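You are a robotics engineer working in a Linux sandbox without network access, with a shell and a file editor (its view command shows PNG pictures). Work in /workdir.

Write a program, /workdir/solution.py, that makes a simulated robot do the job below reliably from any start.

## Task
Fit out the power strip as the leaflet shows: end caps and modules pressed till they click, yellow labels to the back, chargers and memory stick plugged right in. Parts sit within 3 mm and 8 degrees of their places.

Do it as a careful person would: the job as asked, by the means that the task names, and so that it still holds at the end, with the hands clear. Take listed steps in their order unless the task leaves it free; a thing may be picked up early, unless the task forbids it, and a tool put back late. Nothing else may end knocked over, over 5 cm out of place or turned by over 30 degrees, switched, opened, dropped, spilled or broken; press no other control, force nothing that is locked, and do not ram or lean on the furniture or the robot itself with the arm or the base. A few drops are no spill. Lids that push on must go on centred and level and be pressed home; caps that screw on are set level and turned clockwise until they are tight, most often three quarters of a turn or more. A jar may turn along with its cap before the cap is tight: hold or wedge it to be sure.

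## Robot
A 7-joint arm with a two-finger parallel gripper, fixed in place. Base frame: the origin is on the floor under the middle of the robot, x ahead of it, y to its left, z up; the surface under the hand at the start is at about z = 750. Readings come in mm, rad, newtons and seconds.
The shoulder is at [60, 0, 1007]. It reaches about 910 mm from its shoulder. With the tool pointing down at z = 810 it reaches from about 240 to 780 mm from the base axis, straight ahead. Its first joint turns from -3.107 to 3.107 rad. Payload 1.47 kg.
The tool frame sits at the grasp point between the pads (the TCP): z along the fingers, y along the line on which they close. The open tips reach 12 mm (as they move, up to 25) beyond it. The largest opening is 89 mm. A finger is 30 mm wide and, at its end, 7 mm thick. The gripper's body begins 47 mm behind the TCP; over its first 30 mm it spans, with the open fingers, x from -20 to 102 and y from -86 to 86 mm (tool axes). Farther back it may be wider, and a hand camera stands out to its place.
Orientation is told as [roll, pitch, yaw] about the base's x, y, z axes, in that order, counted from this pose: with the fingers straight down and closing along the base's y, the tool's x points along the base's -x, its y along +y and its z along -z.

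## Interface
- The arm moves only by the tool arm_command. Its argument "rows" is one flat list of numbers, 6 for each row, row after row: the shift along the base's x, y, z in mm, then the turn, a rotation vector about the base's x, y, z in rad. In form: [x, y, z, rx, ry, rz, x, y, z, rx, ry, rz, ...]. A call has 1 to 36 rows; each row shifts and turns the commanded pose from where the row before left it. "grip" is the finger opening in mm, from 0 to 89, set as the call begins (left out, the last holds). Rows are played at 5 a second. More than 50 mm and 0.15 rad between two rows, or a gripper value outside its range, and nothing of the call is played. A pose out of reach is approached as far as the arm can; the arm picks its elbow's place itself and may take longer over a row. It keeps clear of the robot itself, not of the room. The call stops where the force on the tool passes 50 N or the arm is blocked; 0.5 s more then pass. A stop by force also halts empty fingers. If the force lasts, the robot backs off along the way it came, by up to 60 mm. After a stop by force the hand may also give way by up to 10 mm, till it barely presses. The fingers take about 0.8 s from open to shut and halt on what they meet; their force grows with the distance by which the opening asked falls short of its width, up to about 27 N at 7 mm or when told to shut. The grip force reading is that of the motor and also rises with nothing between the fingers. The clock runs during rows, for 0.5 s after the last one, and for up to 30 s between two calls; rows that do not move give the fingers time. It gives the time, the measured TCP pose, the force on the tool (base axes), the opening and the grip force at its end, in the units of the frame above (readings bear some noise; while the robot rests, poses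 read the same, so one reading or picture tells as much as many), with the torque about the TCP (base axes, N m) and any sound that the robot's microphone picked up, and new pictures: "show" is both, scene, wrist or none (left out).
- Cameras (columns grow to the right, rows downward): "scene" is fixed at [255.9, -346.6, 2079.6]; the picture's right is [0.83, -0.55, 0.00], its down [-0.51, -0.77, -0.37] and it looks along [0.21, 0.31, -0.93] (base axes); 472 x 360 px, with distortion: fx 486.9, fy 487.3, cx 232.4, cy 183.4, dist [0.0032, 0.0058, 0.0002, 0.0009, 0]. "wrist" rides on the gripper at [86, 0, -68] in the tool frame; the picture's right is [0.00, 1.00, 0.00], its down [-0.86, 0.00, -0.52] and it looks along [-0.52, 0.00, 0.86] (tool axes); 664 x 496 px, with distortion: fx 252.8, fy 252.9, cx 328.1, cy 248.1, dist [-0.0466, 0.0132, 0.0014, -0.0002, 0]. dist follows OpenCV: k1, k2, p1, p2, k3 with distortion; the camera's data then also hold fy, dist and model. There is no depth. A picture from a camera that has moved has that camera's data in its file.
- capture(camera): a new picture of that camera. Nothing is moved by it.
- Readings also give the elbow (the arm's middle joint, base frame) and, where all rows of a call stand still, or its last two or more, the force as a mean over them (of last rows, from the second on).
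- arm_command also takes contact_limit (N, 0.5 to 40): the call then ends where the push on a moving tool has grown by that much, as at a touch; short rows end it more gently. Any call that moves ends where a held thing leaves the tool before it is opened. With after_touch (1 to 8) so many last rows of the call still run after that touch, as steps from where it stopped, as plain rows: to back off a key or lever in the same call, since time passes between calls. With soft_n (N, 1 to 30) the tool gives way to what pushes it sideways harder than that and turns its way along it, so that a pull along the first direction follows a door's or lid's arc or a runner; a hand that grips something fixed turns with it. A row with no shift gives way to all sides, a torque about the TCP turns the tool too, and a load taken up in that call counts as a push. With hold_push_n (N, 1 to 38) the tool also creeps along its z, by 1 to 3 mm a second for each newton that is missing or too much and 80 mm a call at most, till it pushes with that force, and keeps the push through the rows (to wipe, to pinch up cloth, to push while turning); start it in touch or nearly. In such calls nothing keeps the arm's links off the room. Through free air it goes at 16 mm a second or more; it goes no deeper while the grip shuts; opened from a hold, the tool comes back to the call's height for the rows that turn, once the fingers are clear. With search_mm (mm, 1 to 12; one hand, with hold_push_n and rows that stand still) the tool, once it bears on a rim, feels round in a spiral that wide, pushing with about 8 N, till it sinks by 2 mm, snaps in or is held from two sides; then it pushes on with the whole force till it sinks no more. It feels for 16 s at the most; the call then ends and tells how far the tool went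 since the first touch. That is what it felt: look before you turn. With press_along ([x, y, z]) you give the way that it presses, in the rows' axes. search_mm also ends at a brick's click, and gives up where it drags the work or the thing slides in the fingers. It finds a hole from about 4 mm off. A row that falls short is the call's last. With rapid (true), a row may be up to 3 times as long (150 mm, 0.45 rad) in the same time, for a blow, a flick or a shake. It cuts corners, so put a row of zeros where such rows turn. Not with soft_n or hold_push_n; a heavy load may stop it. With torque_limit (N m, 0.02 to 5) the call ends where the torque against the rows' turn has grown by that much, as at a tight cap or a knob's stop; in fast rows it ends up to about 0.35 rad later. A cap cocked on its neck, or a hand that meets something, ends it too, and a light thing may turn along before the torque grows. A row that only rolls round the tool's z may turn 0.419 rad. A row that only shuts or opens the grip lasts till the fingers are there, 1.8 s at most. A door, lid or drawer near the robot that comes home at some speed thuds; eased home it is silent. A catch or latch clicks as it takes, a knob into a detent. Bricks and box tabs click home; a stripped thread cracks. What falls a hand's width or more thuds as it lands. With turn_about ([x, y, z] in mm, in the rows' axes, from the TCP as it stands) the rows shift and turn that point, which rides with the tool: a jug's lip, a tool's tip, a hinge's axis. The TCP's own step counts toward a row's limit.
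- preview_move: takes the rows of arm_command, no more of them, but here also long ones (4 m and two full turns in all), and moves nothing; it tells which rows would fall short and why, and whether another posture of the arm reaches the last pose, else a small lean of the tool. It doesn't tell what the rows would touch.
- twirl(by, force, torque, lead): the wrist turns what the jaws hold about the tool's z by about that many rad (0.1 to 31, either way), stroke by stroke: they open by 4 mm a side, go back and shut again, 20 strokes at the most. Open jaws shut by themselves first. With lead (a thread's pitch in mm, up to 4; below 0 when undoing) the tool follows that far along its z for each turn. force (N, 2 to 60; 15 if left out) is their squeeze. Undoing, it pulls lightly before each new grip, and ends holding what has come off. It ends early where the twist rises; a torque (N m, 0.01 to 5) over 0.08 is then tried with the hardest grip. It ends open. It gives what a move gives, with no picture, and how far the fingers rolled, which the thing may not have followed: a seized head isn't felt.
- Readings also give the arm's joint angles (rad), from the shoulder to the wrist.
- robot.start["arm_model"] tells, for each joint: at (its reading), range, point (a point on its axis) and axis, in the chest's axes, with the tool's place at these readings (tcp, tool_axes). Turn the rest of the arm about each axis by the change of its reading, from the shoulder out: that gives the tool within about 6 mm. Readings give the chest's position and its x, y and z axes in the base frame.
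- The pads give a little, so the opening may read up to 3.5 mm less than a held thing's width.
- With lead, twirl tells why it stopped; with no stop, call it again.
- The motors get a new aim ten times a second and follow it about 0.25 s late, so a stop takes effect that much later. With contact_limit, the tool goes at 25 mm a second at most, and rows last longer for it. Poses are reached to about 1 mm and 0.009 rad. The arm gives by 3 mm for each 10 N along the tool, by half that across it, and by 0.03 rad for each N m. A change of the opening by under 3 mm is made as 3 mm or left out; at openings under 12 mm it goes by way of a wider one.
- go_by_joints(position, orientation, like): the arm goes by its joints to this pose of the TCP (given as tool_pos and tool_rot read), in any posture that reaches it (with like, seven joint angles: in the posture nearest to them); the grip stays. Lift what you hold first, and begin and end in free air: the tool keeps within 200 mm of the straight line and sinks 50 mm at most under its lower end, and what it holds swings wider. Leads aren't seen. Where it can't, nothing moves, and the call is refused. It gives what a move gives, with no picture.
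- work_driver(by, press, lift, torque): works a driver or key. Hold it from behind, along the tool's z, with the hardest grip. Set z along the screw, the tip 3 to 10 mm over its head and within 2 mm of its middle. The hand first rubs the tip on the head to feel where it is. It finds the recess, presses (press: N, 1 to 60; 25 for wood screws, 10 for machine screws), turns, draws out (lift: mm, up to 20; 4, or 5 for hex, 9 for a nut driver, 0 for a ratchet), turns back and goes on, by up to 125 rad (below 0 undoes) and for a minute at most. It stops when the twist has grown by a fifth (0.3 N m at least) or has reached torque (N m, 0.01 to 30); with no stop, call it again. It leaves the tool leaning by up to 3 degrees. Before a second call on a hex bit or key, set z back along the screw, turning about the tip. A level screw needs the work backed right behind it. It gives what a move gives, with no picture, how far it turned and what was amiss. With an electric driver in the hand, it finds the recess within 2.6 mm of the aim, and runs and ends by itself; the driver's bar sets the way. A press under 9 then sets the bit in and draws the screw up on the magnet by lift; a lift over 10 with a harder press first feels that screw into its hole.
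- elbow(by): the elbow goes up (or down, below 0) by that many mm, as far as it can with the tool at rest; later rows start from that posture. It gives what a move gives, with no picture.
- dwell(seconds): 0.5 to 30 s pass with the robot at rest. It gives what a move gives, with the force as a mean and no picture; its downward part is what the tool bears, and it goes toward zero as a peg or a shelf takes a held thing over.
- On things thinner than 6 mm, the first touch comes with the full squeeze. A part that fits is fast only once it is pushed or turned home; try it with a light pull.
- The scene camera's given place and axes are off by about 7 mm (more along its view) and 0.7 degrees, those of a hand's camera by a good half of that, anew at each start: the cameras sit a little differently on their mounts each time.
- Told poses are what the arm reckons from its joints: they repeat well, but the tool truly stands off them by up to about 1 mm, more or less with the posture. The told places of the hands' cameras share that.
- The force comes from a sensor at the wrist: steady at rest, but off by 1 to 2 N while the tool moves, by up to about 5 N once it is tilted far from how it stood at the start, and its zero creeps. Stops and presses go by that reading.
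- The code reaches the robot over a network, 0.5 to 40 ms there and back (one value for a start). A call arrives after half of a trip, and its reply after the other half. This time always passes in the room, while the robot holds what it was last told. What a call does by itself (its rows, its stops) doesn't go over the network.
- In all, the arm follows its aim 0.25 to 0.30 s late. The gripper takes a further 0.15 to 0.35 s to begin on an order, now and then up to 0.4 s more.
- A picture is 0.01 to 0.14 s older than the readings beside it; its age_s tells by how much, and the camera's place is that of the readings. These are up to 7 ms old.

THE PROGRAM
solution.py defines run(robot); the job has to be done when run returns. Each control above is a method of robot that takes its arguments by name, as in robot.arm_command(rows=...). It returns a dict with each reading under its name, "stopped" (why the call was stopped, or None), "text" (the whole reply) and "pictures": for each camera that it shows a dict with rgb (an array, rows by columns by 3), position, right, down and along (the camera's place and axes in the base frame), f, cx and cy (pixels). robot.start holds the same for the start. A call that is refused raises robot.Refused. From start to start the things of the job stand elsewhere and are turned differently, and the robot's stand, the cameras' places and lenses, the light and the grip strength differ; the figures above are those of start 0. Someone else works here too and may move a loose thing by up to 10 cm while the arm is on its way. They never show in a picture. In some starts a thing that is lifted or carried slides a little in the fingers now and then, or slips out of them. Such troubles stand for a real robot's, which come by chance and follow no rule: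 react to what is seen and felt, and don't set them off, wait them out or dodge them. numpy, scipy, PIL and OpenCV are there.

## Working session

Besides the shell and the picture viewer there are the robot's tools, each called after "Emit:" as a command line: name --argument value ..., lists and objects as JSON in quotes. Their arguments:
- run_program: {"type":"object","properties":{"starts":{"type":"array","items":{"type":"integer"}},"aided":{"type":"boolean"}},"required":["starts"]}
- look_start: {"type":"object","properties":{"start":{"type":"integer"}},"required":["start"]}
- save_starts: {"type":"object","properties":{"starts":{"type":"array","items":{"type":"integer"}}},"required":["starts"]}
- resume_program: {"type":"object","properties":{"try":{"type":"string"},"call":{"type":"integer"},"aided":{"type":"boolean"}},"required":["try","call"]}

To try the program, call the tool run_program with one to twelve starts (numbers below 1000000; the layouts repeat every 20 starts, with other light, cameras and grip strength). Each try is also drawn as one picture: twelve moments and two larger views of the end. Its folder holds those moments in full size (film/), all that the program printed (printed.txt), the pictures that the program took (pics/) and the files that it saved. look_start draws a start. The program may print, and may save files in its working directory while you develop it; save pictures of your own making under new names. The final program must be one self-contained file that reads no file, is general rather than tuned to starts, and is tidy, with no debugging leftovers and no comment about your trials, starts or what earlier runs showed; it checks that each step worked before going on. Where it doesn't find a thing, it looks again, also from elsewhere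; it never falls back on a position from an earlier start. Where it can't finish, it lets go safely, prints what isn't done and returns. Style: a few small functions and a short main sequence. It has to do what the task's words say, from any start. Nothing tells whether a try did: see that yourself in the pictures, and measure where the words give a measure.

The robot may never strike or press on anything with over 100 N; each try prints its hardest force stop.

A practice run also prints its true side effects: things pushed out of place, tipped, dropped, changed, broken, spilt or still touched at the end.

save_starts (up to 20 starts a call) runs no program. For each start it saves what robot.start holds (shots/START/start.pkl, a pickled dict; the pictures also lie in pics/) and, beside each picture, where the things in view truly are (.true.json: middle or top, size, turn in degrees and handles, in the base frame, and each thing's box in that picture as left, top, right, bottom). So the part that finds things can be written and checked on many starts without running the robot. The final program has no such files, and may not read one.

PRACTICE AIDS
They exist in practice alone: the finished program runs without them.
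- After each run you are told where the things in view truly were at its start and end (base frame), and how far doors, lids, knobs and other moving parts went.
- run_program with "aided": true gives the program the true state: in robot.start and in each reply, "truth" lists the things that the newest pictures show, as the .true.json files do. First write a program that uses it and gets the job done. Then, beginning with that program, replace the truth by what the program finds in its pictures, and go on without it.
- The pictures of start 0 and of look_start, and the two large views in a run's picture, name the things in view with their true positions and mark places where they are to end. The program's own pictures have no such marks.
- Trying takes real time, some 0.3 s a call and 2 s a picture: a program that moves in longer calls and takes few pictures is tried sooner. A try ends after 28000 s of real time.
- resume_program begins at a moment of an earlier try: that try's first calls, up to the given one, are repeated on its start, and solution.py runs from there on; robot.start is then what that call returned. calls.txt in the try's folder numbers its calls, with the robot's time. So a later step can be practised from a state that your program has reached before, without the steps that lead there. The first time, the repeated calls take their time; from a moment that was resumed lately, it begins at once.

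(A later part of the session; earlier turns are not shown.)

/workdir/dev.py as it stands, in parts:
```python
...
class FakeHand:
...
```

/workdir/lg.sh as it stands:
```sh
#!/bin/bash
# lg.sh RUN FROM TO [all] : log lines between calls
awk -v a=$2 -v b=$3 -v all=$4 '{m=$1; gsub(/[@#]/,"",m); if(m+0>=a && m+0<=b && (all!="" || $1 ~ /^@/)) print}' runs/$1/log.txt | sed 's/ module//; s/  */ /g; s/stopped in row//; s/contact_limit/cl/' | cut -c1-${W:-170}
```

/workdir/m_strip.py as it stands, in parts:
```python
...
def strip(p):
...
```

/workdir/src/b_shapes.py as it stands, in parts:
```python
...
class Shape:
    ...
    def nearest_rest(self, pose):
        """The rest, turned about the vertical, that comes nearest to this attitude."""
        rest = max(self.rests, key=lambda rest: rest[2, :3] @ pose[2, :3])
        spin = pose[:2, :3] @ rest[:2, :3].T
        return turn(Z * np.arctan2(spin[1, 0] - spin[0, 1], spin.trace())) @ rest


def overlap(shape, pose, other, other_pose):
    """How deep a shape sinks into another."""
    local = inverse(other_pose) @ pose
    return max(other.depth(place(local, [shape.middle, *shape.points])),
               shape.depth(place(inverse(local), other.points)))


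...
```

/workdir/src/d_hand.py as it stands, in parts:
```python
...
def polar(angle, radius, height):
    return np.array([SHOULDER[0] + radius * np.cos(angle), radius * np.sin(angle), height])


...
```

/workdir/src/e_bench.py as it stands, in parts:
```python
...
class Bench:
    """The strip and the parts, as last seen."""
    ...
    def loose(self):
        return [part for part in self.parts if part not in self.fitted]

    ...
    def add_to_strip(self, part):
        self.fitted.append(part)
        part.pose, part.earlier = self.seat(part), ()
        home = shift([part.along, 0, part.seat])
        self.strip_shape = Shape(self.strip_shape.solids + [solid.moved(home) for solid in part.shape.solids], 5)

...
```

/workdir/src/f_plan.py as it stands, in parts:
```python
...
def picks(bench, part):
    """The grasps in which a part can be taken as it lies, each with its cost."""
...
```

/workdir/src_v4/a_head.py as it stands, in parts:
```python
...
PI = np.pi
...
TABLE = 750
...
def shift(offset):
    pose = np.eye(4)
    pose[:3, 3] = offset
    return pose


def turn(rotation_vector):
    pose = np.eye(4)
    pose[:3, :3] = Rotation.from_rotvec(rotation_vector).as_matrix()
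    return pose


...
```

Emit:
run_program --starts '[180,181,182,184,185,188,191,192,195,196]' --aided true

```text
start 180: the program ran to its end; ended at 1501 s after 820 calls; force stops 0; side effects: rail stick is still touched; picture: runs/026_start180/film.png
truly, at the start (base frame, mm): power strip middle [586.0, 2.0, 771.0], turned -81.0 degrees; end cap middle [566.0, -240.0, 776.0], turned -97.0 degrees; end cap middle [566.0, -325.0, 776.0], turned -80.0 degrees; switch module middle [619.0, 327.0, 773.0], turned -80.0 degrees; white socket module middle [627.0, 249.0, 773.0], turned -90.0 degrees; orange socket module middle [610.0, 404.0, 773.0], turned -75.0 degrees; usb module middle [538.0, 288.0, 773.0], turned -87.0 degrees; network module middle [526.0, 397.0, 773.0], turned -79.0 degrees; video module middle [562.0, 229.0, 764.0], turned -104.0 degrees; blank module middle [532.0, 343.0, 773.0], turned -82.0 degrees; white charger middle [653.0, -295.0, 791.0], turned -90.0 degrees; black charger middle [653.0, -225.0, 791.0], turned -90.0 degrees; memory stick middle [653.0, -367.0, 791.0], turned -90.0 degrees; parts tray middle [599.0, 325.0, 755.0], turned -84.0 degrees
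truly, at the end (base frame, mm): power strip middle [586.0, 2.0, 771.0], turned -81.0 degrees; end cap middle [607.0, -128.0, 781.0], turned -81.0 degrees; end cap middle [564.0, 131.0, 781.0], turned -81.0 degrees; switch module middle [571.0, 93.0, 784.0], turned -81.0 degrees; white socket module middle [578.0, 48.0, 784.0], turned -81.0 degrees; orange socket module middle [586.0, 3.0, 784.0], turned -81.0 degrees; usb module middle [592.0, -31.0, 783.0], turned -81.0 degrees; network module middle [595.0, -55.0, 784.0], turned -81.0 degrees; video module middle [599.0, -78.0, 784.0], turned -81.0 degrees; blank module middle [603.0, -100.0, 785.0], turned -81.0 degrees; white charger middle [678.0, -284.0, 783.0], turned -90.0 degrees; black charger middle [586.0, 2.0, 819.0], turned -81.0 degrees; memory stick middle [444.0, -323.0, 785.0], turned -130.0 degrees; parts tray middle [628.0, -295.0, 763.0], turned -90.0 degrees; spray bottle middle [814.0, -231.0, 850.0], turned -71.0 degrees; cloth middle [571.0, -686.0, 752.0], its own corners [[440.0, -490.0, 751.0], [490.0, -504.0, 751.0], [794.0, -711.0, 751.0], [781.0, -628.0, 751.0]], 54% lying open
truly, parts that move: spray trigger turns from 0 (shut) to 19 (open) degrees: -0 at the start, -0 to -0 on the way, -0 at the end; spray nozzle turns from 0 (shut) to 90 (open) degrees: 0 at the start, 0 to 0 on the way, 0 at the end
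    ^^^^^^^^^^^^^^^^^^^^^^^^^^^^^^^
RuntimeError: dev limit

start 181: the program ran to its end; ended at 1238 s after 668 calls; force stops 0; side effects: none; picture: runs/026_start181/film.png
truly, at the start (base frame, mm): power strip middle [620.0, 60.0, 771.0], turned -90.0 degrees; end cap middle [585.0, -225.0, 776.0], turned -84.0 degrees; end cap middle [604.0, -308.0, 776.0], turned -67.0 degrees; switch module middle [685.0, 365.0, 773.0], turned -86.0 degrees; white socket module middle [685.0, 287.0, 773.0], turned -96.0 degrees; orange socket module middle [685.0, 443.0, 773.0], turned -81.0 degrees; usb module middle [600.0, 335.0, 773.0], turned -93.0 degrees; network module middle [600.0, 445.0, 773.0], turned -85.0 degrees; video module middle [526.0, 155.0, 760.0], turned 17.0 degrees; blank module middle [600.0, 390.0, 773.0], turned -88.0 degrees; white charger middle [682.0, -259.0, 791.0], turned -77.0 degrees; black charger middle [667.0, -191.0, 791.0], turned -77.0 degrees; memory stick middle [699.0, -329.0, 791.0], turned -77.0 degrees; parts tray middle [665.0, 365.0, 755.0], turned -90.0 degrees
truly, at the end (base frame, mm): power strip middle [620.0, 60.0, 771.0], turned -90.0 degrees; end cap middle [620.0, -71.0, 781.0], turned -90.0 degrees; end cap middle [620.0, 191.0, 781.0], turned -90.0 degrees; switch module middle [620.0, 152.0, 784.0], turned -90.0 degrees; white socket module middle [620.0, 106.0, 784.0], turned -90.0 degrees; orange socket module middle [620.0, 61.0, 784.0], turned -90.0 degrees; usb module middle [620.0, 26.0, 785.0], turned -90.0 degrees; network module middle [620.0, 3.0, 784.0], turned -90.0 degrees; video module middle [620.0, -21.0, 784.0], turned -90.0 degrees; blank module middle [620.0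, -44.0, 783.0], turned -90.0 degrees; white charger middle [620.0, 107.0, 819.0], turned -90.0 degrees; black charger middle [620.0, 61.0, 819.0], turned 90.0 degrees; memory stick middle [546.0, 42.0, 754.0], turned 89.0 degrees; parts tray middle [658.0, -265.0, 763.0], turned -77.0 degrees; spray head middle [866.0, -186.0, 884.0], turned -71.0 degrees; spray bottle middle [864.0, -181.0, 850.0], turned -71.0 degrees
truly, parts that move: spray trigger turns from 0 (shut) to 19 (open) degrees: -0 at the start, -0 to -0 on the way, -0 at the end; spray nozzle turns from 0 (shut) to 90 (open) degrees: 0 at the start, 0 to 0 on the way, 0 at the end

start 182: the program ran to its end; ended at 1503 s after 785 calls; force stops 0; side effects: none; picture: runs/026_start182/film.png
truly, at the start (base frame, mm): power strip middle [520.0, 60.0, 771.0], turned -90.0 degrees; end cap middle [483.0, -222.0, 776.0], turned -109.0 degrees; end cap middle [465.0, -305.0, 776.0], turned -92.0 degrees; switch module middle [557.0, 379.0, 773.0], turned -91.0 degrees; white socket module middle [550.0, 301.0, 773.0], turned -101.0 degrees; orange socket module middle [563.0, 457.0, 773.0], turned -86.0 degrees; usb module middle [469.0, 356.0, 773.0], turned -98.0 degrees; network module middle [478.0, 466.0, 773.0], turned -90.0 degrees; video module middle [476.0, 297.0, 764.0], turned 82.0 degrees; blank module middle [474.0, 411.0, 773.0], turned -93.0 degrees; white charger middle [557.0, -295.0, 791.0], turned -102.0 degrees; black charger middle [572.0, -226.0, 791.0], turned -102.0 degrees; memory stick middle [541.0, -365.0, 791.0], turned -102.0 degrees; spray head middle [766.0, -186.0, 884.0], turned -71.0 degrees
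truly, at the end (base frame, mm): power strip middle [518.0, 59.0, 771.0], turned -90.0 degrees; end cap middle [517.0, 190.0, 781.0], turned -90.0 degrees; end cap middle [518.0, -72.0, 781.0], turned -90.0 degrees; switch module middle [517.0, 151.0, 784.0], turned -90.0 degrees; white socket module middle [518.0, 106.0, 784.0], turned -90.0 degrees; white charger middle [330.0, 339.0, 760.0], turned -42.0 degrees; black charger middle [572.0, -226.0, 791.0], turned -102.0 degrees; memory stick middle [541.0, -365.0, 791.0], turned -102.0 degrees; parts tray middle [537.0, 381.0, 755.0], turned -95.0 degrees
truly, parts that move: spray trigger turns from 0 (shut) to 19 (open) degrees: -0 at the start, -0 to -0 on the way, -0 at the end
    ^^^^^^^^^^^^^^^^^^^^^^^^^^^^^^^
RuntimeError: dev limit

start 184: the program ran to its end; ended at 1502 s after 820 calls; force stops 0; side effects: none; picture: runs/026_start184/film.png
truly, at the start (base frame, mm): power strip middle [545.0, -51.0, 771.0], turned -74.0 degrees; end cap middle [497.0, -318.0, 776.0], turned -106.0 degrees; end cap middle [483.0, -402.0, 776.0], turned -89.0 degrees; switch module middle [585.0, 265.0, 773.0], turned -86.0 degrees; white socket module middle [585.0, 187.0, 773.0], turned -96.0 degrees; orange socket module middle [585.0, 343.0, 773.0], turned -81.0 degrees; usb module middle [500.0, 235.0, 773.0], turned -93.0 degrees; network module middle [500.0, 345.0, 773.0], turned -85.0 degrees; video module middle [425.0, 159.0, 760.0], turned 27.0 degrees; blank module middle [500.0, 290.0, 773.0], turned -88.0 degrees; white charger middle [574.0, -386.0, 791.0], turned -99.0 degrees; black charger middle [585.0, -317.0, 791.0], turned -99.0 degrees; memory stick middle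 [562.0, -458.0, 791.0], turned -99.0 degrees; parts tray middle [565.0, 265.0, 755.0], turned -90.0 degrees
truly, at the end (base frame, mm): power strip middle [545.0, -51.0, 771.0], turned -74.0 degrees; end cap middle [582.0, -177.0, 780.0], turned -74.0 degrees; end cap middle [508.0, 75.0, 781.0], turned -74.0 degrees; switch module middle [519.0, 38.0, 784.0], turned -74.0 degrees; white socket module middle [532.0, -6.0, 784.0], turned -74.0 degrees; orange socket module middle [545.0, -50.0, 784.0], turned -74.0 degrees; usb module middle [555.0, -84.0, 784.0], turned -74.0 degrees; network module middle [561.0, -106.0, 785.0], turned -74.0 degrees; video module middle [568.0, -128.0, 784.0], turned -74.0 degrees; blank module middle [574.0, -151.0, 783.0], turned -74.0 degrees; white charger middle [532.0, -6.0, 819.0], turned -74.0 degrees; black charger middle [545.0, -51.0, 819.0], turned -74.0 degrees; memory stick middle [608.0, -451.0, 758.0], turned -38.0 degrees; parts tray middle [565.0, 265.0, 755.0], turned -90.0 degrees; leaflet middle [802.0, 67.0, 883.0], turned -92.0 degrees; spray head middle [765.0, -281.0, 884.0], turned -63.0 degrees
truly, parts that move: spray trigger turns from 0 (shut) to 19 (open) degrees: -0 at the start, -0 to -0 on the way, -0 at the end; spray nozzle turns from 0 (shut) to 90 (open) degrees: 0 at the start, 0 to 0 on the way, 0 at the end
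    ^^^^^^^^^^^^^^^^^^^^^^^^^^^^^^^
RuntimeError: dev limit

start 185: the program ran to its end; ended at 1500 s after 858 calls; force stops 0; side effects: rail stick is still touched; picture: runs/026_start185/film.png
truly, at the start (base frame, mm): power strip middle [570.0, 110.0, 771.0], turned -90.0 degrees; end cap middle [513.0, -149.0, 776.0], turned -91.0 degrees; end cap middle [523.0, -233.0, 776.0], turned -74.0 degrees; switch module middle [635.0, 415.0, 773.0], turned -86.0 degrees; white socket module middle [635.0, 337.0, 773.0], turned -96.0 degrees; orange socket module middle [635.0, 493.0, 773.0], turned -81.0 degrees; usb module middle [550.0, 385.0, 773.0], turned -93.0 degrees; network module middle [550.0, 495.0, 773.0], turned -85.0 degrees; video module middle [440.0, 218.0, 760.0], turned -75.0 degrees; blank module middle [550.0, 440.0, 773.0], turned -88.0 degrees; white charger middle [606.0, -194.0, 791.0], turned -84.0 degrees; black charger middle [598.0, -124.0, 791.0], turned -84.0 degrees; memory stick middle [614.0, -265.0, 791.0], turned -84.0 degrees
truly, at the end (base frame, mm): power strip middle [570.0, 110.0, 771.0], turned -90.0 degrees; end cap middle [570.0, -21.0, 781.0], turned -90.0 degrees; end cap middle [570.0, 241.0, 781.0], turned -90.0 degrees; switch module middle [570.0, 202.0, 784.0], turned -90.0 degrees; white socket module middle [570.0, 156.0, 784.0], turned -90.0 degrees; orange socket module middle [570.0, 111.0, 784.0], turned -90.0 degrees; usb module middle [570.0, 76.0, 784.0], turned -90.0 degrees; network module middle [570.0, 53.0, 784.0], turned -90.0 degrees; video module middle [570.0, 29.0, 784.0], turned -90.0 degrees; blank module middle [570.0, 6.0, 784.0], turned -90.0 degrees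; white charger middle [570.0, 157.0, 819.0], turned -90.0 degrees; black charger middle [570.0, 111.0, 819.0], turned -90.0 degrees; memory stick middle [410.0, 359.0, 769.0], turned 136.0 degrees; parts tray middle [615.0, 415.0, 755.0], turned -90.0 degrees
    ^^^^^^^^^^^^^^^^^^^^^^^^^^^^^^^
RuntimeError: dev limit

start 188: the program ran to its end; ended at 1502 s after 782 calls; force stops 1, the hardest at 50 N; side effects: none; picture: runs/026_start188/film.png
truly, at the start (base frame, mm): power strip middle [584.0, 39.0, 771.0], turned 47.0 degrees; end cap middle [524.0, -211.0, 776.0], turned -97.0 degrees; end cap middle [524.0, -296.0, 776.0], turned -80.0 degrees; switch module middle [635.0, 365.0, 773.0], turned -86.0 degrees; white socket module middle [635.0, 287.0, 773.0], turned -96.0 degrees; orange socket module middle [635.0, 443.0, 773.0], turned -81.0 degrees; usb module middle [550.0, 335.0, 773.0], turned -93.0 degrees; network module middle [550.0, 445.0, 773.0], turned -85.0 degrees; video module middle [446.0, 255.0, 760.0], turned 161.0 degrees; blank module middle [550.0, 390.0, 773.0], turned -88.0 degrees; white charger middle [611.0, -266.0, 791.0], turned -90.0 degrees; black charger middle [611.0, -196.0, 791.0], turned -90.0 degrees; memory stick middle [611.0, -338.0, 791.0], turned -90.0 degrees; parts tray middle [615.0, 365.0, 755.0], turned -90.0 degrees
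truly, at the end (base frame, mm): power strip middle [584.0, 39.0, 771.0], turned 47.0 degrees; end cap middle [674.0, 135.0, 781.0], turned 47.0 degrees; end cap middle [495.0, -57.0, 781.0], turned 47.0 degrees; switch module middle [521.0, -28.0, 784.0], turned 47.0 degrees; white socket module middle [552.0, 5.0, 784.0], turned 47.0 degrees; orange socket module middle [584.0, 38.0, 784.0], turned 47.0 degrees; usb module middle [607.0, 64.0, 783.0], turned 47.0 degrees; network module middle [623.0, 81.0, 784.0], turned 47.0 degrees; video module middle [639.0, 98.0, 785.0], turned 47.0 degrees; blank module middle [655.0, 115.0, 783.0], turned 47.0 degrees; white charger middle [552.0, 5.0, 819.0], turned 47.0 degrees; black charger middle [584.0, 39.0, 819.0], turned -133.0 degrees; memory stick middle [622.0, 79.0, 809.0], turned -160.0 degrees; leaflet middle [855.0, 110.0, 883.0], turned -86.0 degrees; parts tray middle [615.0, 365.0, 755.0], turned -90.0 degrees; spray head middle [816.0, -186.0, 884.0], turned -71.0 degrees
truly, parts that move: spray trigger turns from 0 (shut) to 19 (open) degrees: -0 at the start, -0 to -0 on the way, -0 at the end; spray nozzle turns from 0 (shut) to 90 (open) degrees: 0 at the start, 0 to 0 on the way, 0 at the end
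    ^^^^^^^^^^^^^^^^^^^^^^^^^^^^^^^
RuntimeError: dev limit

start 191: the program ran to its end; ended at 1502 s after 775 calls; force stops 0; side effects: none; picture: runs/026_start191/film.png
truly, at the start (base frame, mm): power strip middle [547.0, 0.0, 771.0], turned 101.0 degrees; end cap middle [511.0, -244.0, 776.0], turned -101.0 degrees; end cap middle [505.0, -329.0, 776.0], turned -84.0 degrees; switch module middle [585.0, 315.0, 773.0], turned -86.0 degrees; white socket module middle [585.0, 237.0, 773.0], turned -96.0 degrees; orange socket module middle [585.0, 393.0, 773.0], turned -81.0 degrees; usb module middle [500.0, 285.0, 773.0], turned -93.0 degrees; network module middle [500.0, 395.0, 773.0], turned -85.0 degrees; video module middle [421.0, 242.0, 760.0], turned -174.0 degrees; blank module middle [500.0, 340.0, 773.0], turned -88.0 degrees; white charger middle [594.0, -306.0, 791.0], turned -94.0 degrees; black charger middle [599.0, -236.0, 791.0], turned -94.0 degrees; memory stick middle [589.0, -377.0, 791.0], turned -94.0 degrees; parts tray middle [565.0, 315.0, 755.0], turned -90.0 degrees; leaflet middle [799.0, 73.0, 883.0], turned -89.0 degrees
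truly, at the end (base frame, mm): power strip middle [547.0, 0.0, 771.0], turned 101.0 degrees; end cap middle [523.0, 129.0, 781.0], turned 101.0 degrees; end cap middle [571.0, -129.0, 781.0], turned 101.0 degrees; switch module middle [564.0, -91.0, 784.0], turned 101.0 degrees; white socket module middle [556.0, -46.0, 784.0], turned 101.0 degrees; orange socket module middle [547.0, -1.0, 784.0], turned 100.0 degrees; usb module middle [541.0, 33.0, 784.0], turned 101.0 degrees; network module middle [537.0, 56.0, 784.0], turned 101.0 degrees; video module middle [532.0, 79.0, 784.0], turned 100.0 degrees; blank module middle [528.0, 102.0, 784.0], turned 100.0 degrees; white charger middle [556.0, -46.0, 819.0], turned 101.0 degrees; black charger middle [547.0, -1.0, 819.0], turned 100.0 degrees; memory stick middle [541.0, 31.0, 829.0], turned 100.0 degrees; leaflet middle [799.0, 73.0, 883.0], turned -89.0 degrees; parts tray middle [565.0, 315.0, 755.0], turned -90.0 degrees; spray bottle middle [764.0, -231.0, 850.0], turned -71.0 degrees
truly, parts that move: spray trigger turns from 0 (shut) to 19 (open) degrees: -0 at the start, -0 to -0 on the way, -0 at the end; spray nozzle turns from 0 (shut) to 90 (open) degrees: 0 at the start, 0 to 0 on the way, 0 at the end
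    ^^^^^^^^^^^^^^^^^^^^^^^^^^^^^^^
RuntimeError: dev limit

start 192: the program ran to its end; ended at 1451 s after 748 calls; force stops 0; side effects: none; picture: runs/026_start192/film.png
truly, at the start (base frame, mm): power strip middle [546.0, 53.0, 771.0], turned -109.0 degrees; end cap middle [502.0, -218.0, 776.0], turned -94.0 degrees; end cap middle [507.0, -303.0, 776.0], turned -77.0 degrees; switch module middle [576.0, 352.0, 773.0], turned -85.0 degrees; white socket module middle [577.0, 274.0, 773.0], turned -95.0 degrees; orange socket module middle [575.0, 430.0, 773.0], turned -80.0 degrees; usb module middle [491.0, 321.0, 773.0], turned -92.0 degrees; network module middle [490.0, 431.0, 773.0], turned -84.0 degrees; video module middle [493.0, 284.0, 764.0], turned 89.0 degrees; blank module middle [490.0, 376.0, 773.0], turned -87.0 degrees; white charger middle [592.0, -268.0, 791.0], turned -87.0 degrees; black charger middle [588.0, -198.0, 791.0], turned -87.0 degrees; memory stick middle [596.0, -339.0, 791.0], turned -87.0 degrees; spray head middle [766.0, -186.0, 884.0], turned -71.0 degrees
truly, at the end (base frame, mm): power strip middle [543.0, 54.0, 771.0], turned -110.0 degrees; end cap middle [498.0, -69.0, 781.0], turned -110.0 degrees; end cap middle [587.0, 177.0, 781.0], turned -110.0 degrees; switch module middle [574.0, 141.0, 784.0], turned -110.0 degrees; white socket module middle [558.0, 98.0, 784.0], turned -110.0 degrees; orange socket module middle [543.0, 55.0, 784.0], turned -110.0 degrees; usb module middle [531.0, 22.0, 783.0], turned -110.0 degrees; network module middle [523.0, 0.0, 784.0], turned -110.0 degrees; video module middle [515.0, -22.0, 784.0], turned -110.0 degrees; blank module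 middle [507.0, -44.0, 784.0], turned -110.0 degrees; white charger middle [558.0, 98.0, 819.0], turned -110.0 degrees; black charger middle [543.0, 55.0, 819.0], turned -110.0 degrees; memory stick middle [531.0, 22.0, 818.0], turned -112.0 degrees; leaflet middle [803.0, 161.0, 883.0], turned -87.0 degrees; parts tray middle [567.0, -269.0, 763.0], turned -87.0 degrees; spray bottle middle [764.0, -181.0, 850.0], turned -71.0 degrees
truly, parts that move: spray trigger turns from 0 (shut) to 19 (open) degrees: -0 at the start, -0 to -0 on the way, -0 at the end

start 195: the program ran to its end; ended at 1501 s after 792 calls; force stops 0; side effects: rail stick is still touched; picture: runs/026_start195/film.png
truly, at the start (base frame, mm): power strip middle [533.0, 16.0, 771.0], turned -112.0 degrees; end cap middle [497.0, -284.0, 776.0], turned -84.0 degrees; end cap middle [516.0, -367.0, 776.0], turned -67.0 degrees; switch module middle [585.0, 315.0, 773.0], turned -86.0 degrees; white socket module middle [585.0, 237.0, 773.0], turned -96.0 degrees; orange socket module middle [585.0, 393.0, 773.0], turned -81.0 degrees; usb module middle [500.0, 285.0, 773.0], turned -93.0 degrees; network module middle [500.0, 395.0, 773.0], turned -85.0 degrees; video module middle [404.0, 260.0, 760.0], turned 44.0 degrees; blank module middle [500.0, 340.0, 773.0], turned -88.0 degrees; white charger middle [594.0, -318.0, 791.0], turned -77.0 degrees; black charger middle [579.0, -250.0, 791.0], turned -77.0 degrees; memory stick middle [610.0, -388.0, 791.0], turned -77.0 degrees; parts tray middle [565.0, 315.0, 755.0], turned -90.0 degrees
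truly, at the end (base frame, mm): power strip middle [533.0, 16.0, 771.0], turned -112.0 degrees; end cap middle [484.0, -106.0, 781.0], turned -112.0 degrees; end cap middle [582.0, 137.0, 781.0], turned -112.0 degrees; switch module middle [568.0, 102.0, 784.0], turned -112.0 degrees; white socket module middle [550.0, 59.0, 784.0], turned -112.0 degrees; orange socket module middle [533.0, 17.0, 784.0], turned -112.0 degrees; usb module middle [520.0, -16.0, 784.0], turned -112.0 degrees; network module middle [512.0, -37.0, 784.0], turned -112.0 degrees; video module middle [503.0, -59.0, 784.0], turned -112.0 degrees; blank module middle [494.0, -80.0, 783.0], turned -112.0 degrees; white charger middle [551.0, 59.0, 819.0], turned -112.0 degrees; black charger middle [533.0, 17.0, 819.0], turned 68.0 degrees; memory stick middle [370.0, 392.0, 763.0], turned -16.0 degrees; parts tray middle [565.0, 315.0, 755.0], turned -90.0 degrees
truly, parts that move: spray trigger turns from 0 (shut) to 19 (open) degrees: -0 at the start, -0 to -0 on the way, -0 at the end; spray nozzle turns from 0 (shut) to 90 (open) degrees: 0 at the start, 0 to 0 on the way, 0 at the end
    ^^^^^^^^^^^^^^^^^^^^^^^^^^^^^^^
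RuntimeError: dev limit

start 196: the program ran to its end; ended at 1502 s after 845 calls; force stops 0; side effects: none; picture: runs/026_start196/film.png
truly, at the start (base frame, mm): power strip middle [620.0, -40.0, 771.0], turned -90.0 degrees; end cap middle [599.0, -330.0, 776.0], turned -104.0 degrees; end cap middle [588.0, -414.0, 776.0], turned -87.0 degrees; switch module middle [685.0, 265.0, 773.0], turned -86.0 degrees; white socket module middle [685.0, 187.0, 773.0], turned -96.0 degrees; orange socket module middle [685.0, 343.0, 773.0], turned -81.0 degrees; usb module middle [600.0, 235.0, 773.0], turned -93.0 degrees; network module middle [600.0, 345.0, 773.0], turned -85.0 degrees; video module middle [535.0, 78.0, 760.0], turned 5.0 degrees; blank module middle [600.0, 290.0, 773.0], turned -88.0 degrees; white charger middle [678.0, -396.0, 791.0], turned -97.0 degrees; black charger middle [687.0, -326.0, 791.0], turned -97.0 degrees; memory stick middle [669.0, -467.0, 791.0], turned -97.0 degrees
truly, at the end (base frame, mm): power strip middle [620.0, -40.0, 771.0], turned -90.0 degrees; end cap middle [620.0, 91.0, 781.0], turned -90.0 degrees; end cap middle [620.0, -171.0, 781.0], turned -90.0 degrees; switch module middle [620.0, 52.0, 784.0], turned -90.0 degrees; white socket module middle [620.0, 6.0, 784.0], turned -90.0 degrees; orange socket module middle [620.0, -39.0, 784.0], turned -90.0 degrees; usb module middle [620.0, -74.0, 784.0], turned -90.0 degrees; network module middle [620.0, -97.0, 784.0], turned -90.0 degrees; video module middle [620.0, -121.0, 784.0], turned -90.0 degrees; blank module middle [620.0, -144.0, 783.0], turned -90.0 degrees; white charger middle [620.0, 7.0, 819.0], turned -90.0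 degrees; black charger middle [620.0, -39.0, 819.0], turned -90.0 degrees; memory stick middle [371.0, -393.0, 759.0], turned 38.0 degrees; parts tray middle [653.0, -393.0, 763.0], turned -97.0 degrees; cloth middle [621.0, -736.0, 752.0], its own corners [[490.0, -540.0, 751.0], [540.0, -554.0, 751.0], [844.0, -761.0, 751.0], [831.0, -678.0, 751.0]], 54% lying open
truly, parts that move: spray trigger turns from 0 (shut) to 19 (open) degrees: -0 at the start, -0 to -0 on the way, -0 at the end; spray nozzle turns from 0 (shut) to 90 (open) degrees: 0 at the start, 0 to 0 on the way, 0 at the end
    ^^^^^^^^^^^^^^^^^^^^^^^^^^^^^^^
RuntimeError: dev limit
```

```bash
cd /workdir && cat > t_ev.py <<'E'
import sys,glob,re
for f in sorted(sum([glob.glob(f'runs/{r}*/log.txt') for r in sys.argv[1:]],[])):
    print(f.split('/')[1]); cur=None
    for l in open(f):
        if not l.startswith('@'): continue
        l=l.strip().replace(' module',''); n=l.split()[0]
        if ' DROPPED ' in l:
            if cur: print(cur+' (again)')
            cur='  '+re.sub(r'\s+',' ',l.replace('DROPPED ','').replace('| ','').replace('.','').replace(' tilt',' t').replace(' dyaw',' y')); skip=True
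        elif cur and ' TROUBLE ' in l:
            if skip: skip=False; continue
            k=[w for w in ("can't be found",'no way','missed','beside it','slipped','not where','not seen','won','on its way','fell short','50 N','strip') if w in l]; cur+=' !'+(k[0] if k else l[-30:])
        elif cur and ' grasp ' in l: cur+=' S' if ' seat ' in l else ' g'
        elif cur and (' HOME ' in l or ' GAVE UP ' in l):
            if '!' in cur or 'GAVE' in l or cur.count(' g')>3: print(cur,l.split()[1])
            else: print('  ok',cur.split()[1],end=';')
            cur=None
    if cur: print(cur,'(cut)')
    print()
E
python t_ev.py 026 | cut -c1-200
```

```text
026_start180
  ok usb;  ok video;  @409 white charger tray [343 45 33] t 129 y -10 !not where !can't be found !not where !not where !not where GAVE
  ok black;  @587 memory stick approach [ 32 -97 4] t 90 y 127 g S (again)
  @639 memory stick hover [ 4 138 9] t 90 y -23 g g g g g g g g g g (cut)

026_start181
  ok white;  @366 black charger approach [-11 -72 11] t 76 y 0 g g S (again)
  ok black;  @537 memory stick approach [ 2 -92 4] t 90 y -144 g !missed g S (again)
  @611 memory stick approach [-15 -74 4] t 90 y 179 !no way !no way !no way GAVE

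026_start182
  ok switch;  ok white;  ok orange;  ok network;  ok video;  @534 blank approach [ -96 -153 19] t 180 y 12 g g g g !on its way g g g S HOME
  @738 white charger approach [ -8 -69 11] t 77 y -1 g !slipped (cut)

026_start184
  ok network;  ok video;  ok blank;  @456 white charger approach [-24 -88 10] t 90 y -14 g S (again)
  @507 white charger approach [ 48 149 35] t 126 y -120 !can't be found !not seen g S HOME
  ok black;  @743 memory stick tray [367 -48 8] t 90 y 150 g !beside it g !beside it g !beside it (cut)

026_start185
  ok blank;  ok white;  @391 black charger approach [ 37 -126 10] t 90 y 11 g S (again)
  ok black;  @526 memory stick approach [-3 11 63] t 90 y 14 !not where !not where g g g g g g g g g g g g g g g g (cut)

026_start188
  @331 blank approach [ 35 136 18] t 69 y 27 !not where g g S HOME
  @463 white charger tray [-195 -262 22] t 90 y 136 g S (again)
  ok white;  @590 black charger approach [ 2 96 10] t 90 y 48 g S !not seen HOME
  @694 memory stick hover [26 1 59] t 90 y -29 g S (again)
  @746 memory stick hover [22 0 59] t 90 y 153 !not where (cut)

026_start191
  ok switch;  ok white;  ok usb;  ok network;  ok video;  ok blank;  ok white;  ok black;  @755 memory stick hover [-3 -0 80] t 23 y 0 (cut)

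026_start192
  ok switch;  ok white;  ok orange;  ok network;  ok video;  @433 blank tray [-337 -117 16] t 85 y -6 g g S !not seen HOME
  ok white;  ok black;  ok memory;
026_start195
  ok left;  ok right;  ok white;  ok orange;  ok usb;  ok white;  @624 black charger approach [-50 -65 11] t 90 y -50 g S (again)
  ok black;  @761 memory stick hover [ 13 -185 4] t 90 y -88 g (cut)

026_start196
  ok white;  @385 black charger approach [ 10 -72 12] t 76 y 16 g S (again)
  @436 black charger approach [ 26 -69 18] t 90 y 174 g !slipped !no way !no way g S HOME
  @586 memory stick tray [336 -4 13] t 90 y 87 g g g g g g g g g g g g g g g (cut)
```

```bash
cd /workdir && export OMP_NUM_THREADS=1 OPENBLAS_NUM_THREADS=1 && W=150 ./lg.sh 026_start181 611 700 | grep -E "memory" | head -4; cat > t_stick.py <<'E'
from dev import *
import dev
dev.LOG=lambda *a:None
n=int(sys.argv[1]); edge=int(sys.argv[2])
b=Bench(FakeHand(np.zeros(6))); b.strip=shift([620,60,750])@turn(-Z*PI/2)
for p in b.parts[:n]: b.add_to_strip(p)
b.work_spots=lambda part:[polar(a,460,TABLE) for a in (-.5,.5)]
p=b.loose[0]; rest=p.shape.nearest_rest(turn(Y*PI/2)@turn(Z*PI/2*edge))
for y in (-56,-64,-74,-88,56,64,74):
    s=''
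    for x in (-40,-15,10):
        for yw in range(0,360,45):
            p.pose=b.strip@shift([p.along+x,y,0])@turn(Z*np.radians(yw))@rest
            if overlap(p.shape,p.pose,b.strip_shape,b.strip)>0: s+='   '; continue
            P=list(picks(b,p))
            s+=f'{min(P,key=first)[1].width:3d}' if P else '  -'
        s+=' |'
    print(f'{y:4d}',s,flush=True)
E
time python t_stick.py 11 0
```

```text
@611 DROPPED memory stick approach | [-15. -74. 4.] tilt 90 dyaw 179
@611 TROUBLE memory stick it slipped out of the fingers
@630 found memory stick 0.94 at [545.4 41.9 753. ] yaw -91 tilt 89 ERR [-0.6 -0.1 -1. ] dyaw 180.0 ttilt 90
@630 TROUBLE memory stick there is no way to take hold of it
 -56   -           -          |  -           -          |  -           -          |
 -64   -           -          |  -           -          |  -           -          |
 -74   - 18 18 18  - 18 18 18 |  - 18 18 18  - 18 18 18 |  - 18 18 18  - 18 18 18 |
 -88  55 18 18 18 55 18 18 18 | 18 18 18 18 18 18 18 18 | 18 18 18 18 18 18 18 18 |
  56  55          55          | 55          55          | 55          55          |
  64  55          55          | 55          55          | 55          55          |
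  74  55 18 18 18 55 18 18 18 | 55 18 18 18 55 18 18 18 | 55 18 18 18 55 18 18 18 |
real	0m39.902s
user	0m39.601s
sys	0m0.224s
```

```bash
cd /workdir && ls && wc -l src/*.py && cat src/a_head.py src/b_shapes.py
```

```text
base.py
build.py
cal13.npy
dev.py
e1.py
e2.py
e3.py
e4.py
e5.py
e6.py
e7.py
e8.py
ed.py
geo.py
lg.sh
lst.py
m2.py
m_parts.py
m_strip.py
mkres.py
mounts.pkl
pics
runs
shots
show.py
solution.py
src
src_v1
src_v2
src_v3
src_v4
start0
t1.py
t_126.py
t_178.py
t_a.py
t_cal.py
t_cap.py
t_cap2.py
t_chain.py
t_col.py
t_dims.py
t_drop.py
t_ev.py
t_first.py
t_flip.py
t_held.py
t_ins.py
t_ly.py
t_ly2.py
t_mem.py
t_near.py
t_parts.py
t_pl.py
t_reach.py
t_s2.py
t_sc.py
t_seek.py
t_stick.py
t_survey.py
t_tip.py
t_v.py
v
x_drop.py
x_reach.py
x_survey.py
   70 src/a_head.py
  223 src/b_shapes.py
  267 src/c_see.py
  158 src/d_hand.py
  264 src/e_bench.py
  116 src/f_plan.py
  246 src/g_steps.py
   36 src/z_dev.py
 1380 total
"""Fit out the desk power strip as its leaflet shows.

Every thing is found by fitting its solid model to pictures of the wrist
camera. Each part is picked, measured in the hand, pressed home till it
clicks and checked by sight. Lengths are in mm, angles in rad, forces in N;
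poses are 4 x 4 matrices.
"""
from contextlib import suppress
from copy import copy
from dataclasses import dataclass
from functools import cache, cached_property, partial
from itertools import combinations, cycle, product
from operator import itemgetter

import cv2
import numpy as np
from scipy.spatial import ConvexHull
from scipy.spatial.transform import Rotation

PI = np.pi
X, Y, Z = np.eye(3)
TABLE = 750
first = itemgetter(0)


class Trouble(Exception):
    """A step did not work out."""


# ---------------------------------------------------------------- poses

def shift(offset):
    pose = np.eye(4)
    pose[:3, 3] = offset
    return pose


def turn(rotation_vector):
    pose = np.eye(4)
    pose[:3, :3] = Rotation.from_rotvec(rotation_vector).as_matrix()
    return pose


def inverse(pose):
    return np.linalg.inv(pose)


def place(pose, points):
    return np.asarray(points) @ pose[:3, :3].T + pose[:3, 3]


def rotation_of(pose):
    return Rotation.from_matrix(pose[:3, :3]).as_rotvec()


def nudged(pose, step, pivot):
    """The pose shifted by step[:3] and turned by step[3:] about a point."""
    return shift(pivot + step[:3]) @ turn(step[3:]) @ shift(-pivot) @ pose


def gap(pose, other):
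    """Distance and angle between two poses."""
    between = inverse(pose) @ other
    return np.linalg.norm(between[:3, 3]), np.linalg.norm(rotation_of(between))


def unit(vectors):
    return vectors / np.maximum(np.linalg.norm(vectors, axis=-1, keepdims=True), 1e-9)


# ---------------------------------------------------------------- solid models

HUES = dict(yellow=50, orange=22, red=3, green=122, blue=220, purple=270)
# For greys: the brightness, relative to the table, where they begin to fit, fit fully, still do so, and no longer.
SHADES = dict(black=(-1, 0, 0.05, 0.1), charcoal=(0.025, 0.045, 0.33, 0.55), dark=(-1, 0, 0.33, 0.55),
              dim=(-1, 0, 0.4, 0.8), grey=(0.1, 0.2, 0.55, 0.7), light=(0.4, 0.65, 9, 10), metal=(-1, 0, 9, 10))


class Solid:
    """A convex piece of one colour. Of a shiny one, only the top is relied on."""

    def __init__(self, corners, colour=None, shiny=False):
        self.corners, self.colour, self.shiny = np.array(corners, float), colour, shiny

    @cached_property
    def planes(self):
        return np.unique(ConvexHull(self.corners).equations.round(4) + 0.0, axis=0)

    def moved(self, pose):
        return Solid(place(pose, self.corners), self.colour, self.shiny)

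    def depth(self, points):
        """How far each point lies behind each face."""
        return -(points @ self.planes[:, :3].T + self.planes[:, 3])

    def hides(self, points, eye):
        depth = self.depth(points) - 0.05
        rate = (eye - points) @ self.planes[:, :3].T
        crossing = depth / np.where(abs(rate) < 1e-9, 1e-9, rate)
        enter = np.where(rate <= -1e-9, crossing, 0).max(1)
        return np.maximum(enter, 0) < np.where(rate > -1e-9, crossing, 1).min(1)

    def edge_samples(self, spacing):
        """Rows of a point, the edge's direction and the normals of its two faces."""
        touching, normals = abs(self.depth(self.corners)) < 0.05, self.planes[:, :3]
        for i, j in combinations(range(len(normals)), 2):
            ends = self.corners[touching[:, i] & touching[:, j]]
            length = np.linalg.norm(ends[-1] - ends[0]) if len(ends) > 1 else 0
            if length > 2 and (not self.shiny or normals[[i, j], 2].max() > 0.9):
                for point in np.linspace(ends[0], ends[-1], max(1, int(length / spacing)) + 2)[1:-1]:
                    yield point, (ends[-1] - ends[0]) / length, normals[i], normals[j]

    def face_samples(self, spacing):
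        """Rows of a point and its face's normal."""
        steps = spacing * np.mgrid[-20:21, -20:21].reshape(2, -1).T
        for plane in self.planes:
            if not self.shiny or plane[2] > 0.9:
                corners = self.corners[abs(self.corners @ plane[:3] + plane[3]) < 0.05]
                grid = corners.mean(0) + steps @ np.linalg.svd(corners - corners.mean(0))[2][:2]
                rims = abs(self.planes[:, :3] @ plane[:3]) < 0.999
                yield from ((point, plane[:3]) for point in grid[(self.depth(grid)[:, rims] > 1.2).all(1)])


def block(xs, ys, zs, *looks):
    return Solid(list(product(xs, ys, zs)), *looks)


def rounded(half_x, half_y, radius, zs, colour, chamfer=0):
    """An upright block with round corners and a chamfer round its top."""
    rings = {(radius, zs[0]), (radius, zs[1] - chamfer), (radius - chamfer, zs[1])}
    return Solid([(sx * (half_x - radius + r * np.cos(a)), sy * (half_y - radius + r * np.sin(a)), z)
                  for sx, sy, a, (r, z) in product((-1, 1), (-1, 1), np.linspace(0, PI / 2, 4), rings)], colour)


def mark(xs, ys, z, colour):
    """A patch of colour on a top face."""
    return block(xs, ys, (z - 0.5, z + 0.15), colour, True)


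class Shape:
    """Solids that move as one, with samples along their edges and on their faces.

    Of a part's solids, the first is its head and the second its foot, which goes into the strip.
    """

    SIGHTS = unit(np.array([d for d in product(range(-2, 3), repeat=3) if max(map(abs, d)) == 2], float))

    def __init__(self, solids, spacing=3.0):
        self.solids = solids
        self.corners = np.vstack([s.corners for s in solids])
        self.middle = (self.corners.min(0) + self.corners.max(0)) / 2
        self.radius = np.linalg.norm(self.corners - self.middle, axis=1).max()
        coloured = [s for s in solids if s.colour]
        edges = np.array([row for s in coloured for row in s.edge_samples(spacing)])
        self.points, self.directions, self.sides = edges[:, 0], edges[:, 1], edges[:, 2:]
        faces = [(*row, s.colour) for s in coloured for row in s.face_samples(1.7 * spacing)]
        self.spots, self.normals, colours = (np.array(column) for column in zip(*faces))
        self.palette, self.colours = np.unique(colours, return_inverse=True)

    def depth(self, points):
        """How far inside it the deepest of these points lies."""
        return max(solid.depth(points).min(1).max() for solid in self.solids)

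    def unhidden(self, points, eye):
        return ~np.any([s.hides(points, eye) for s in self.solids], axis=0)

    def edges_seen(self, eye):
        """How well each edge sample shows: sharp edges in sight, and blunt ones where they make the outline."""
        facing = np.einsum('nij,nj->ni', self.sides, unit(eye - self.points))
        marked = ((self.sides[:, 0] * self.sides[:, 1]).sum(1) < 0.3) | (facing.prod(1) < 0)
        return self.unhidden(self.points, eye) * marked * np.clip(2.5 * facing.max(1), 0, 1)

    def spots_seen(self, eye):
        """How squarely each face sample shows."""
        return self.unhidden(self.spots, eye) * np.maximum((self.normals * unit(eye - self.spots)).sum(1), 0) ** 2

    @cached_property
    def sight_tables(self):
        """The same for each of the SIGHTS."""
        return [np.array([seen(self.middle + 300 * sight) for sight in self.SIGHTS], np.float32)
                for seen in (self.edges_seen, self.spots_seen)]

    def among(self, solids):
        """The same shape, partly hidden by other solids."""
        shape = copy(self)
        shape.solids = self.solids + solids
        return shape

    def laid(self, down):
        """Its pose on the plane z = 0, with that side down and its middle over the origin."""
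        pose = turn(Rotation.align_vectors([-Z], [down])[0].as_rotvec()) @ shift(-self.middle)
        return shift(-Z * place(pose, self.corners)[:, 2].min()) @ pose

    @cached_property
    def rests(self):
        """The ways it can rest on a table, upright first."""
        hull = Solid(self.corners)
        return [self.laid(hull.planes[np.argmax(hull.planes[:, :3] @ down / hull.depth(self.middle)), :3])
                for down in (-Z, X, -X, Y, -Y, Z)]

    @cached_property
    def leans(self):
        """Ways to lean on something, between those."""
        return [self.laid(down) for down in product((-1, 0, 1), repeat=3) if np.count_nonzero(down) > 1]

    def upended(self, pose):
        """The pose with the head's two ends swapped."""
        centre = self.solids[0].corners.mean(0)
        return pose @ shift(centre) @ turn(X * PI) @ shift(-centre)

    def nearest_rest(self, pose):
        """The rest, turned about the vertical, that comes nearest to this attitude."""
        rest = max(self.rests, key=lambda rest: rest[2, :3] @ pose[2, :3])
        spin = pose[:2, :3] @ rest[:2, :3].T
        return turn(Z * np.arctan2(spin[1, 0] - spin[0, 1], spin.trace())) @ rest


def overlap(shape, pose, other, other_pose):
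    """How deep a shape sinks into another."""
    local = inverse(other_pose) @ pose
    return max(other.depth(place(local, [shape.middle, *shape.points])),
               shape.depth(place(inverse(local), other.points)))


def module_shape(width, colour, marks=()):
    half, foot = width / 2 - 0.1, width / 2 - 2.5
    stem = [(sx * (foot - inset), sy * (20 - inset), z)
            for sx, sy, (inset, z) in product((-1, 1), (-1, 1), ((1.7, 0), (0, 2), (0, 28)))]
    return Shape([block((-half, half), (-22.4, 22.4), (27.2, 38.8), colour), Solid(stem, 'dark'),
                  mark((1.8 - half, half - 1.8), (14.2, 21.1), 38.8, 'yellow'), *marks])


def charger_shape(colour, *marks):
    pins = [block((x - 1.7, x + 1.7), (-1.7, 1.7), (0, 19.3), 'metal') for x in (-9.5, 9.5)]
    return Shape([rounded(17.8, 9.9, 6.5, (19.3, 68.7), colour), *pins, *marks])


DIVIDERS = (-114.8, -69.25, -23.7, 21.95, 45.15, 68.35, 91.6, 114.8)
BAYS = [(left + right) / 2 for left, right in zip(DIVIDERS, DIVIDERS[1:])]
STRIP = ([block((-154.7, 154.7), (-42.3, 42.3), (0, 6), 'dark')]
         + [block((-116.8, 116.8), (20.6 * s, 28.8 * s), (6, 41.8), 'light', True) for s in (-1, 1)]
         + [block((126.2 * s, 135.5 * s), (-19.4, 19.4), (6, 38.6), 'light', True) for s in (-1, 1)]
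         + [block((x - 2.2, x + 2.2), (-20.6, 20.6), (6, 41.8), 'dark', True) for x in DIVIDERS]
         + [block((x - 6, x + 6), (-12, 12), (6, 12.9), 'yellow', True) for x in BAYS])
CAP = Shape([rounded(12.8, 28.7, 2.5, (0, 44.6), 'charcoal', 2),
             block((-6.5, 6.5), (-20.6, 20.6), (-0.15, 0.5), 'black')])
STICK = Shape([rounded(4.4, 8.9, 2.5, (12.2, 54.7), 'blue'), block((-2.2, 2.2), (-6, 6), (0, 12.2), 'metal')])


@dataclass(eq=False)
class Part:
    name: str
    shape: Shape
    along: float        # its place along the strip
    seat: float         # height of its lowest point over the table when home
    mouth: float        # the same when it just begins to enter
    stand: float = 3    # the same when it stands ready, in a tray or holder
    pose: np.ndarray = None
    pressed: bool = False   # heard or felt to be home
    staged: bool = False    # set down on bare table, ready to be tipped over
    snags: tuple = ()       # where the fingertips met something on their way to it
    earlier: tuple = ()     # views of the table from before it was last picked up

    @property
    def plug(self):
        """Plugs can't stand by themselves."""
        return self.stand > 3

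    @property
    def middle(self):
        return place(self.pose, self.shape.middle)


def leaflet():
    """The parts in the leaflet's order."""
    def module(name, bay, width, colour, *marks):
        return Part(name, module_shape(width, colour, marks), BAYS[bay], 14, 42)

    return [Part('left end cap', CAP, -130.7, 8, 38),
            Part('right end cap', CAP, 130.7, 8, 38),
            module('switch module', 0, 45, 'grey', mark((-9, 9), (-16, 10), 41, 'red')),
            module('white socket module', 1, 45, 'light'),
            module('orange socket module', 2, 45, 'orange'),
            module('usb module', 3, 22.5, 'blue', mark((-2.7, 2.7), (-6.3, 6.3), 38.8, 'dark')),
            module('network module', 4, 22.5, 'green'),
            module('video module', 5, 22.5, 'purple'),
            module('blank module', 6, 22.5, 'dark'),
            Part('white charger', charger_shape('light', mark((-4.4, 4.4), (-1.6, 1.6), 68.7, 'dark')),
                 BAYS[1], 34, 53, 7),
            Part('black charger', charger_shape('dim'), BAYS[2], 34, 53, 7),
            Part('memory stick', STICK, BAYS[3], 41, 53, 14)]
```

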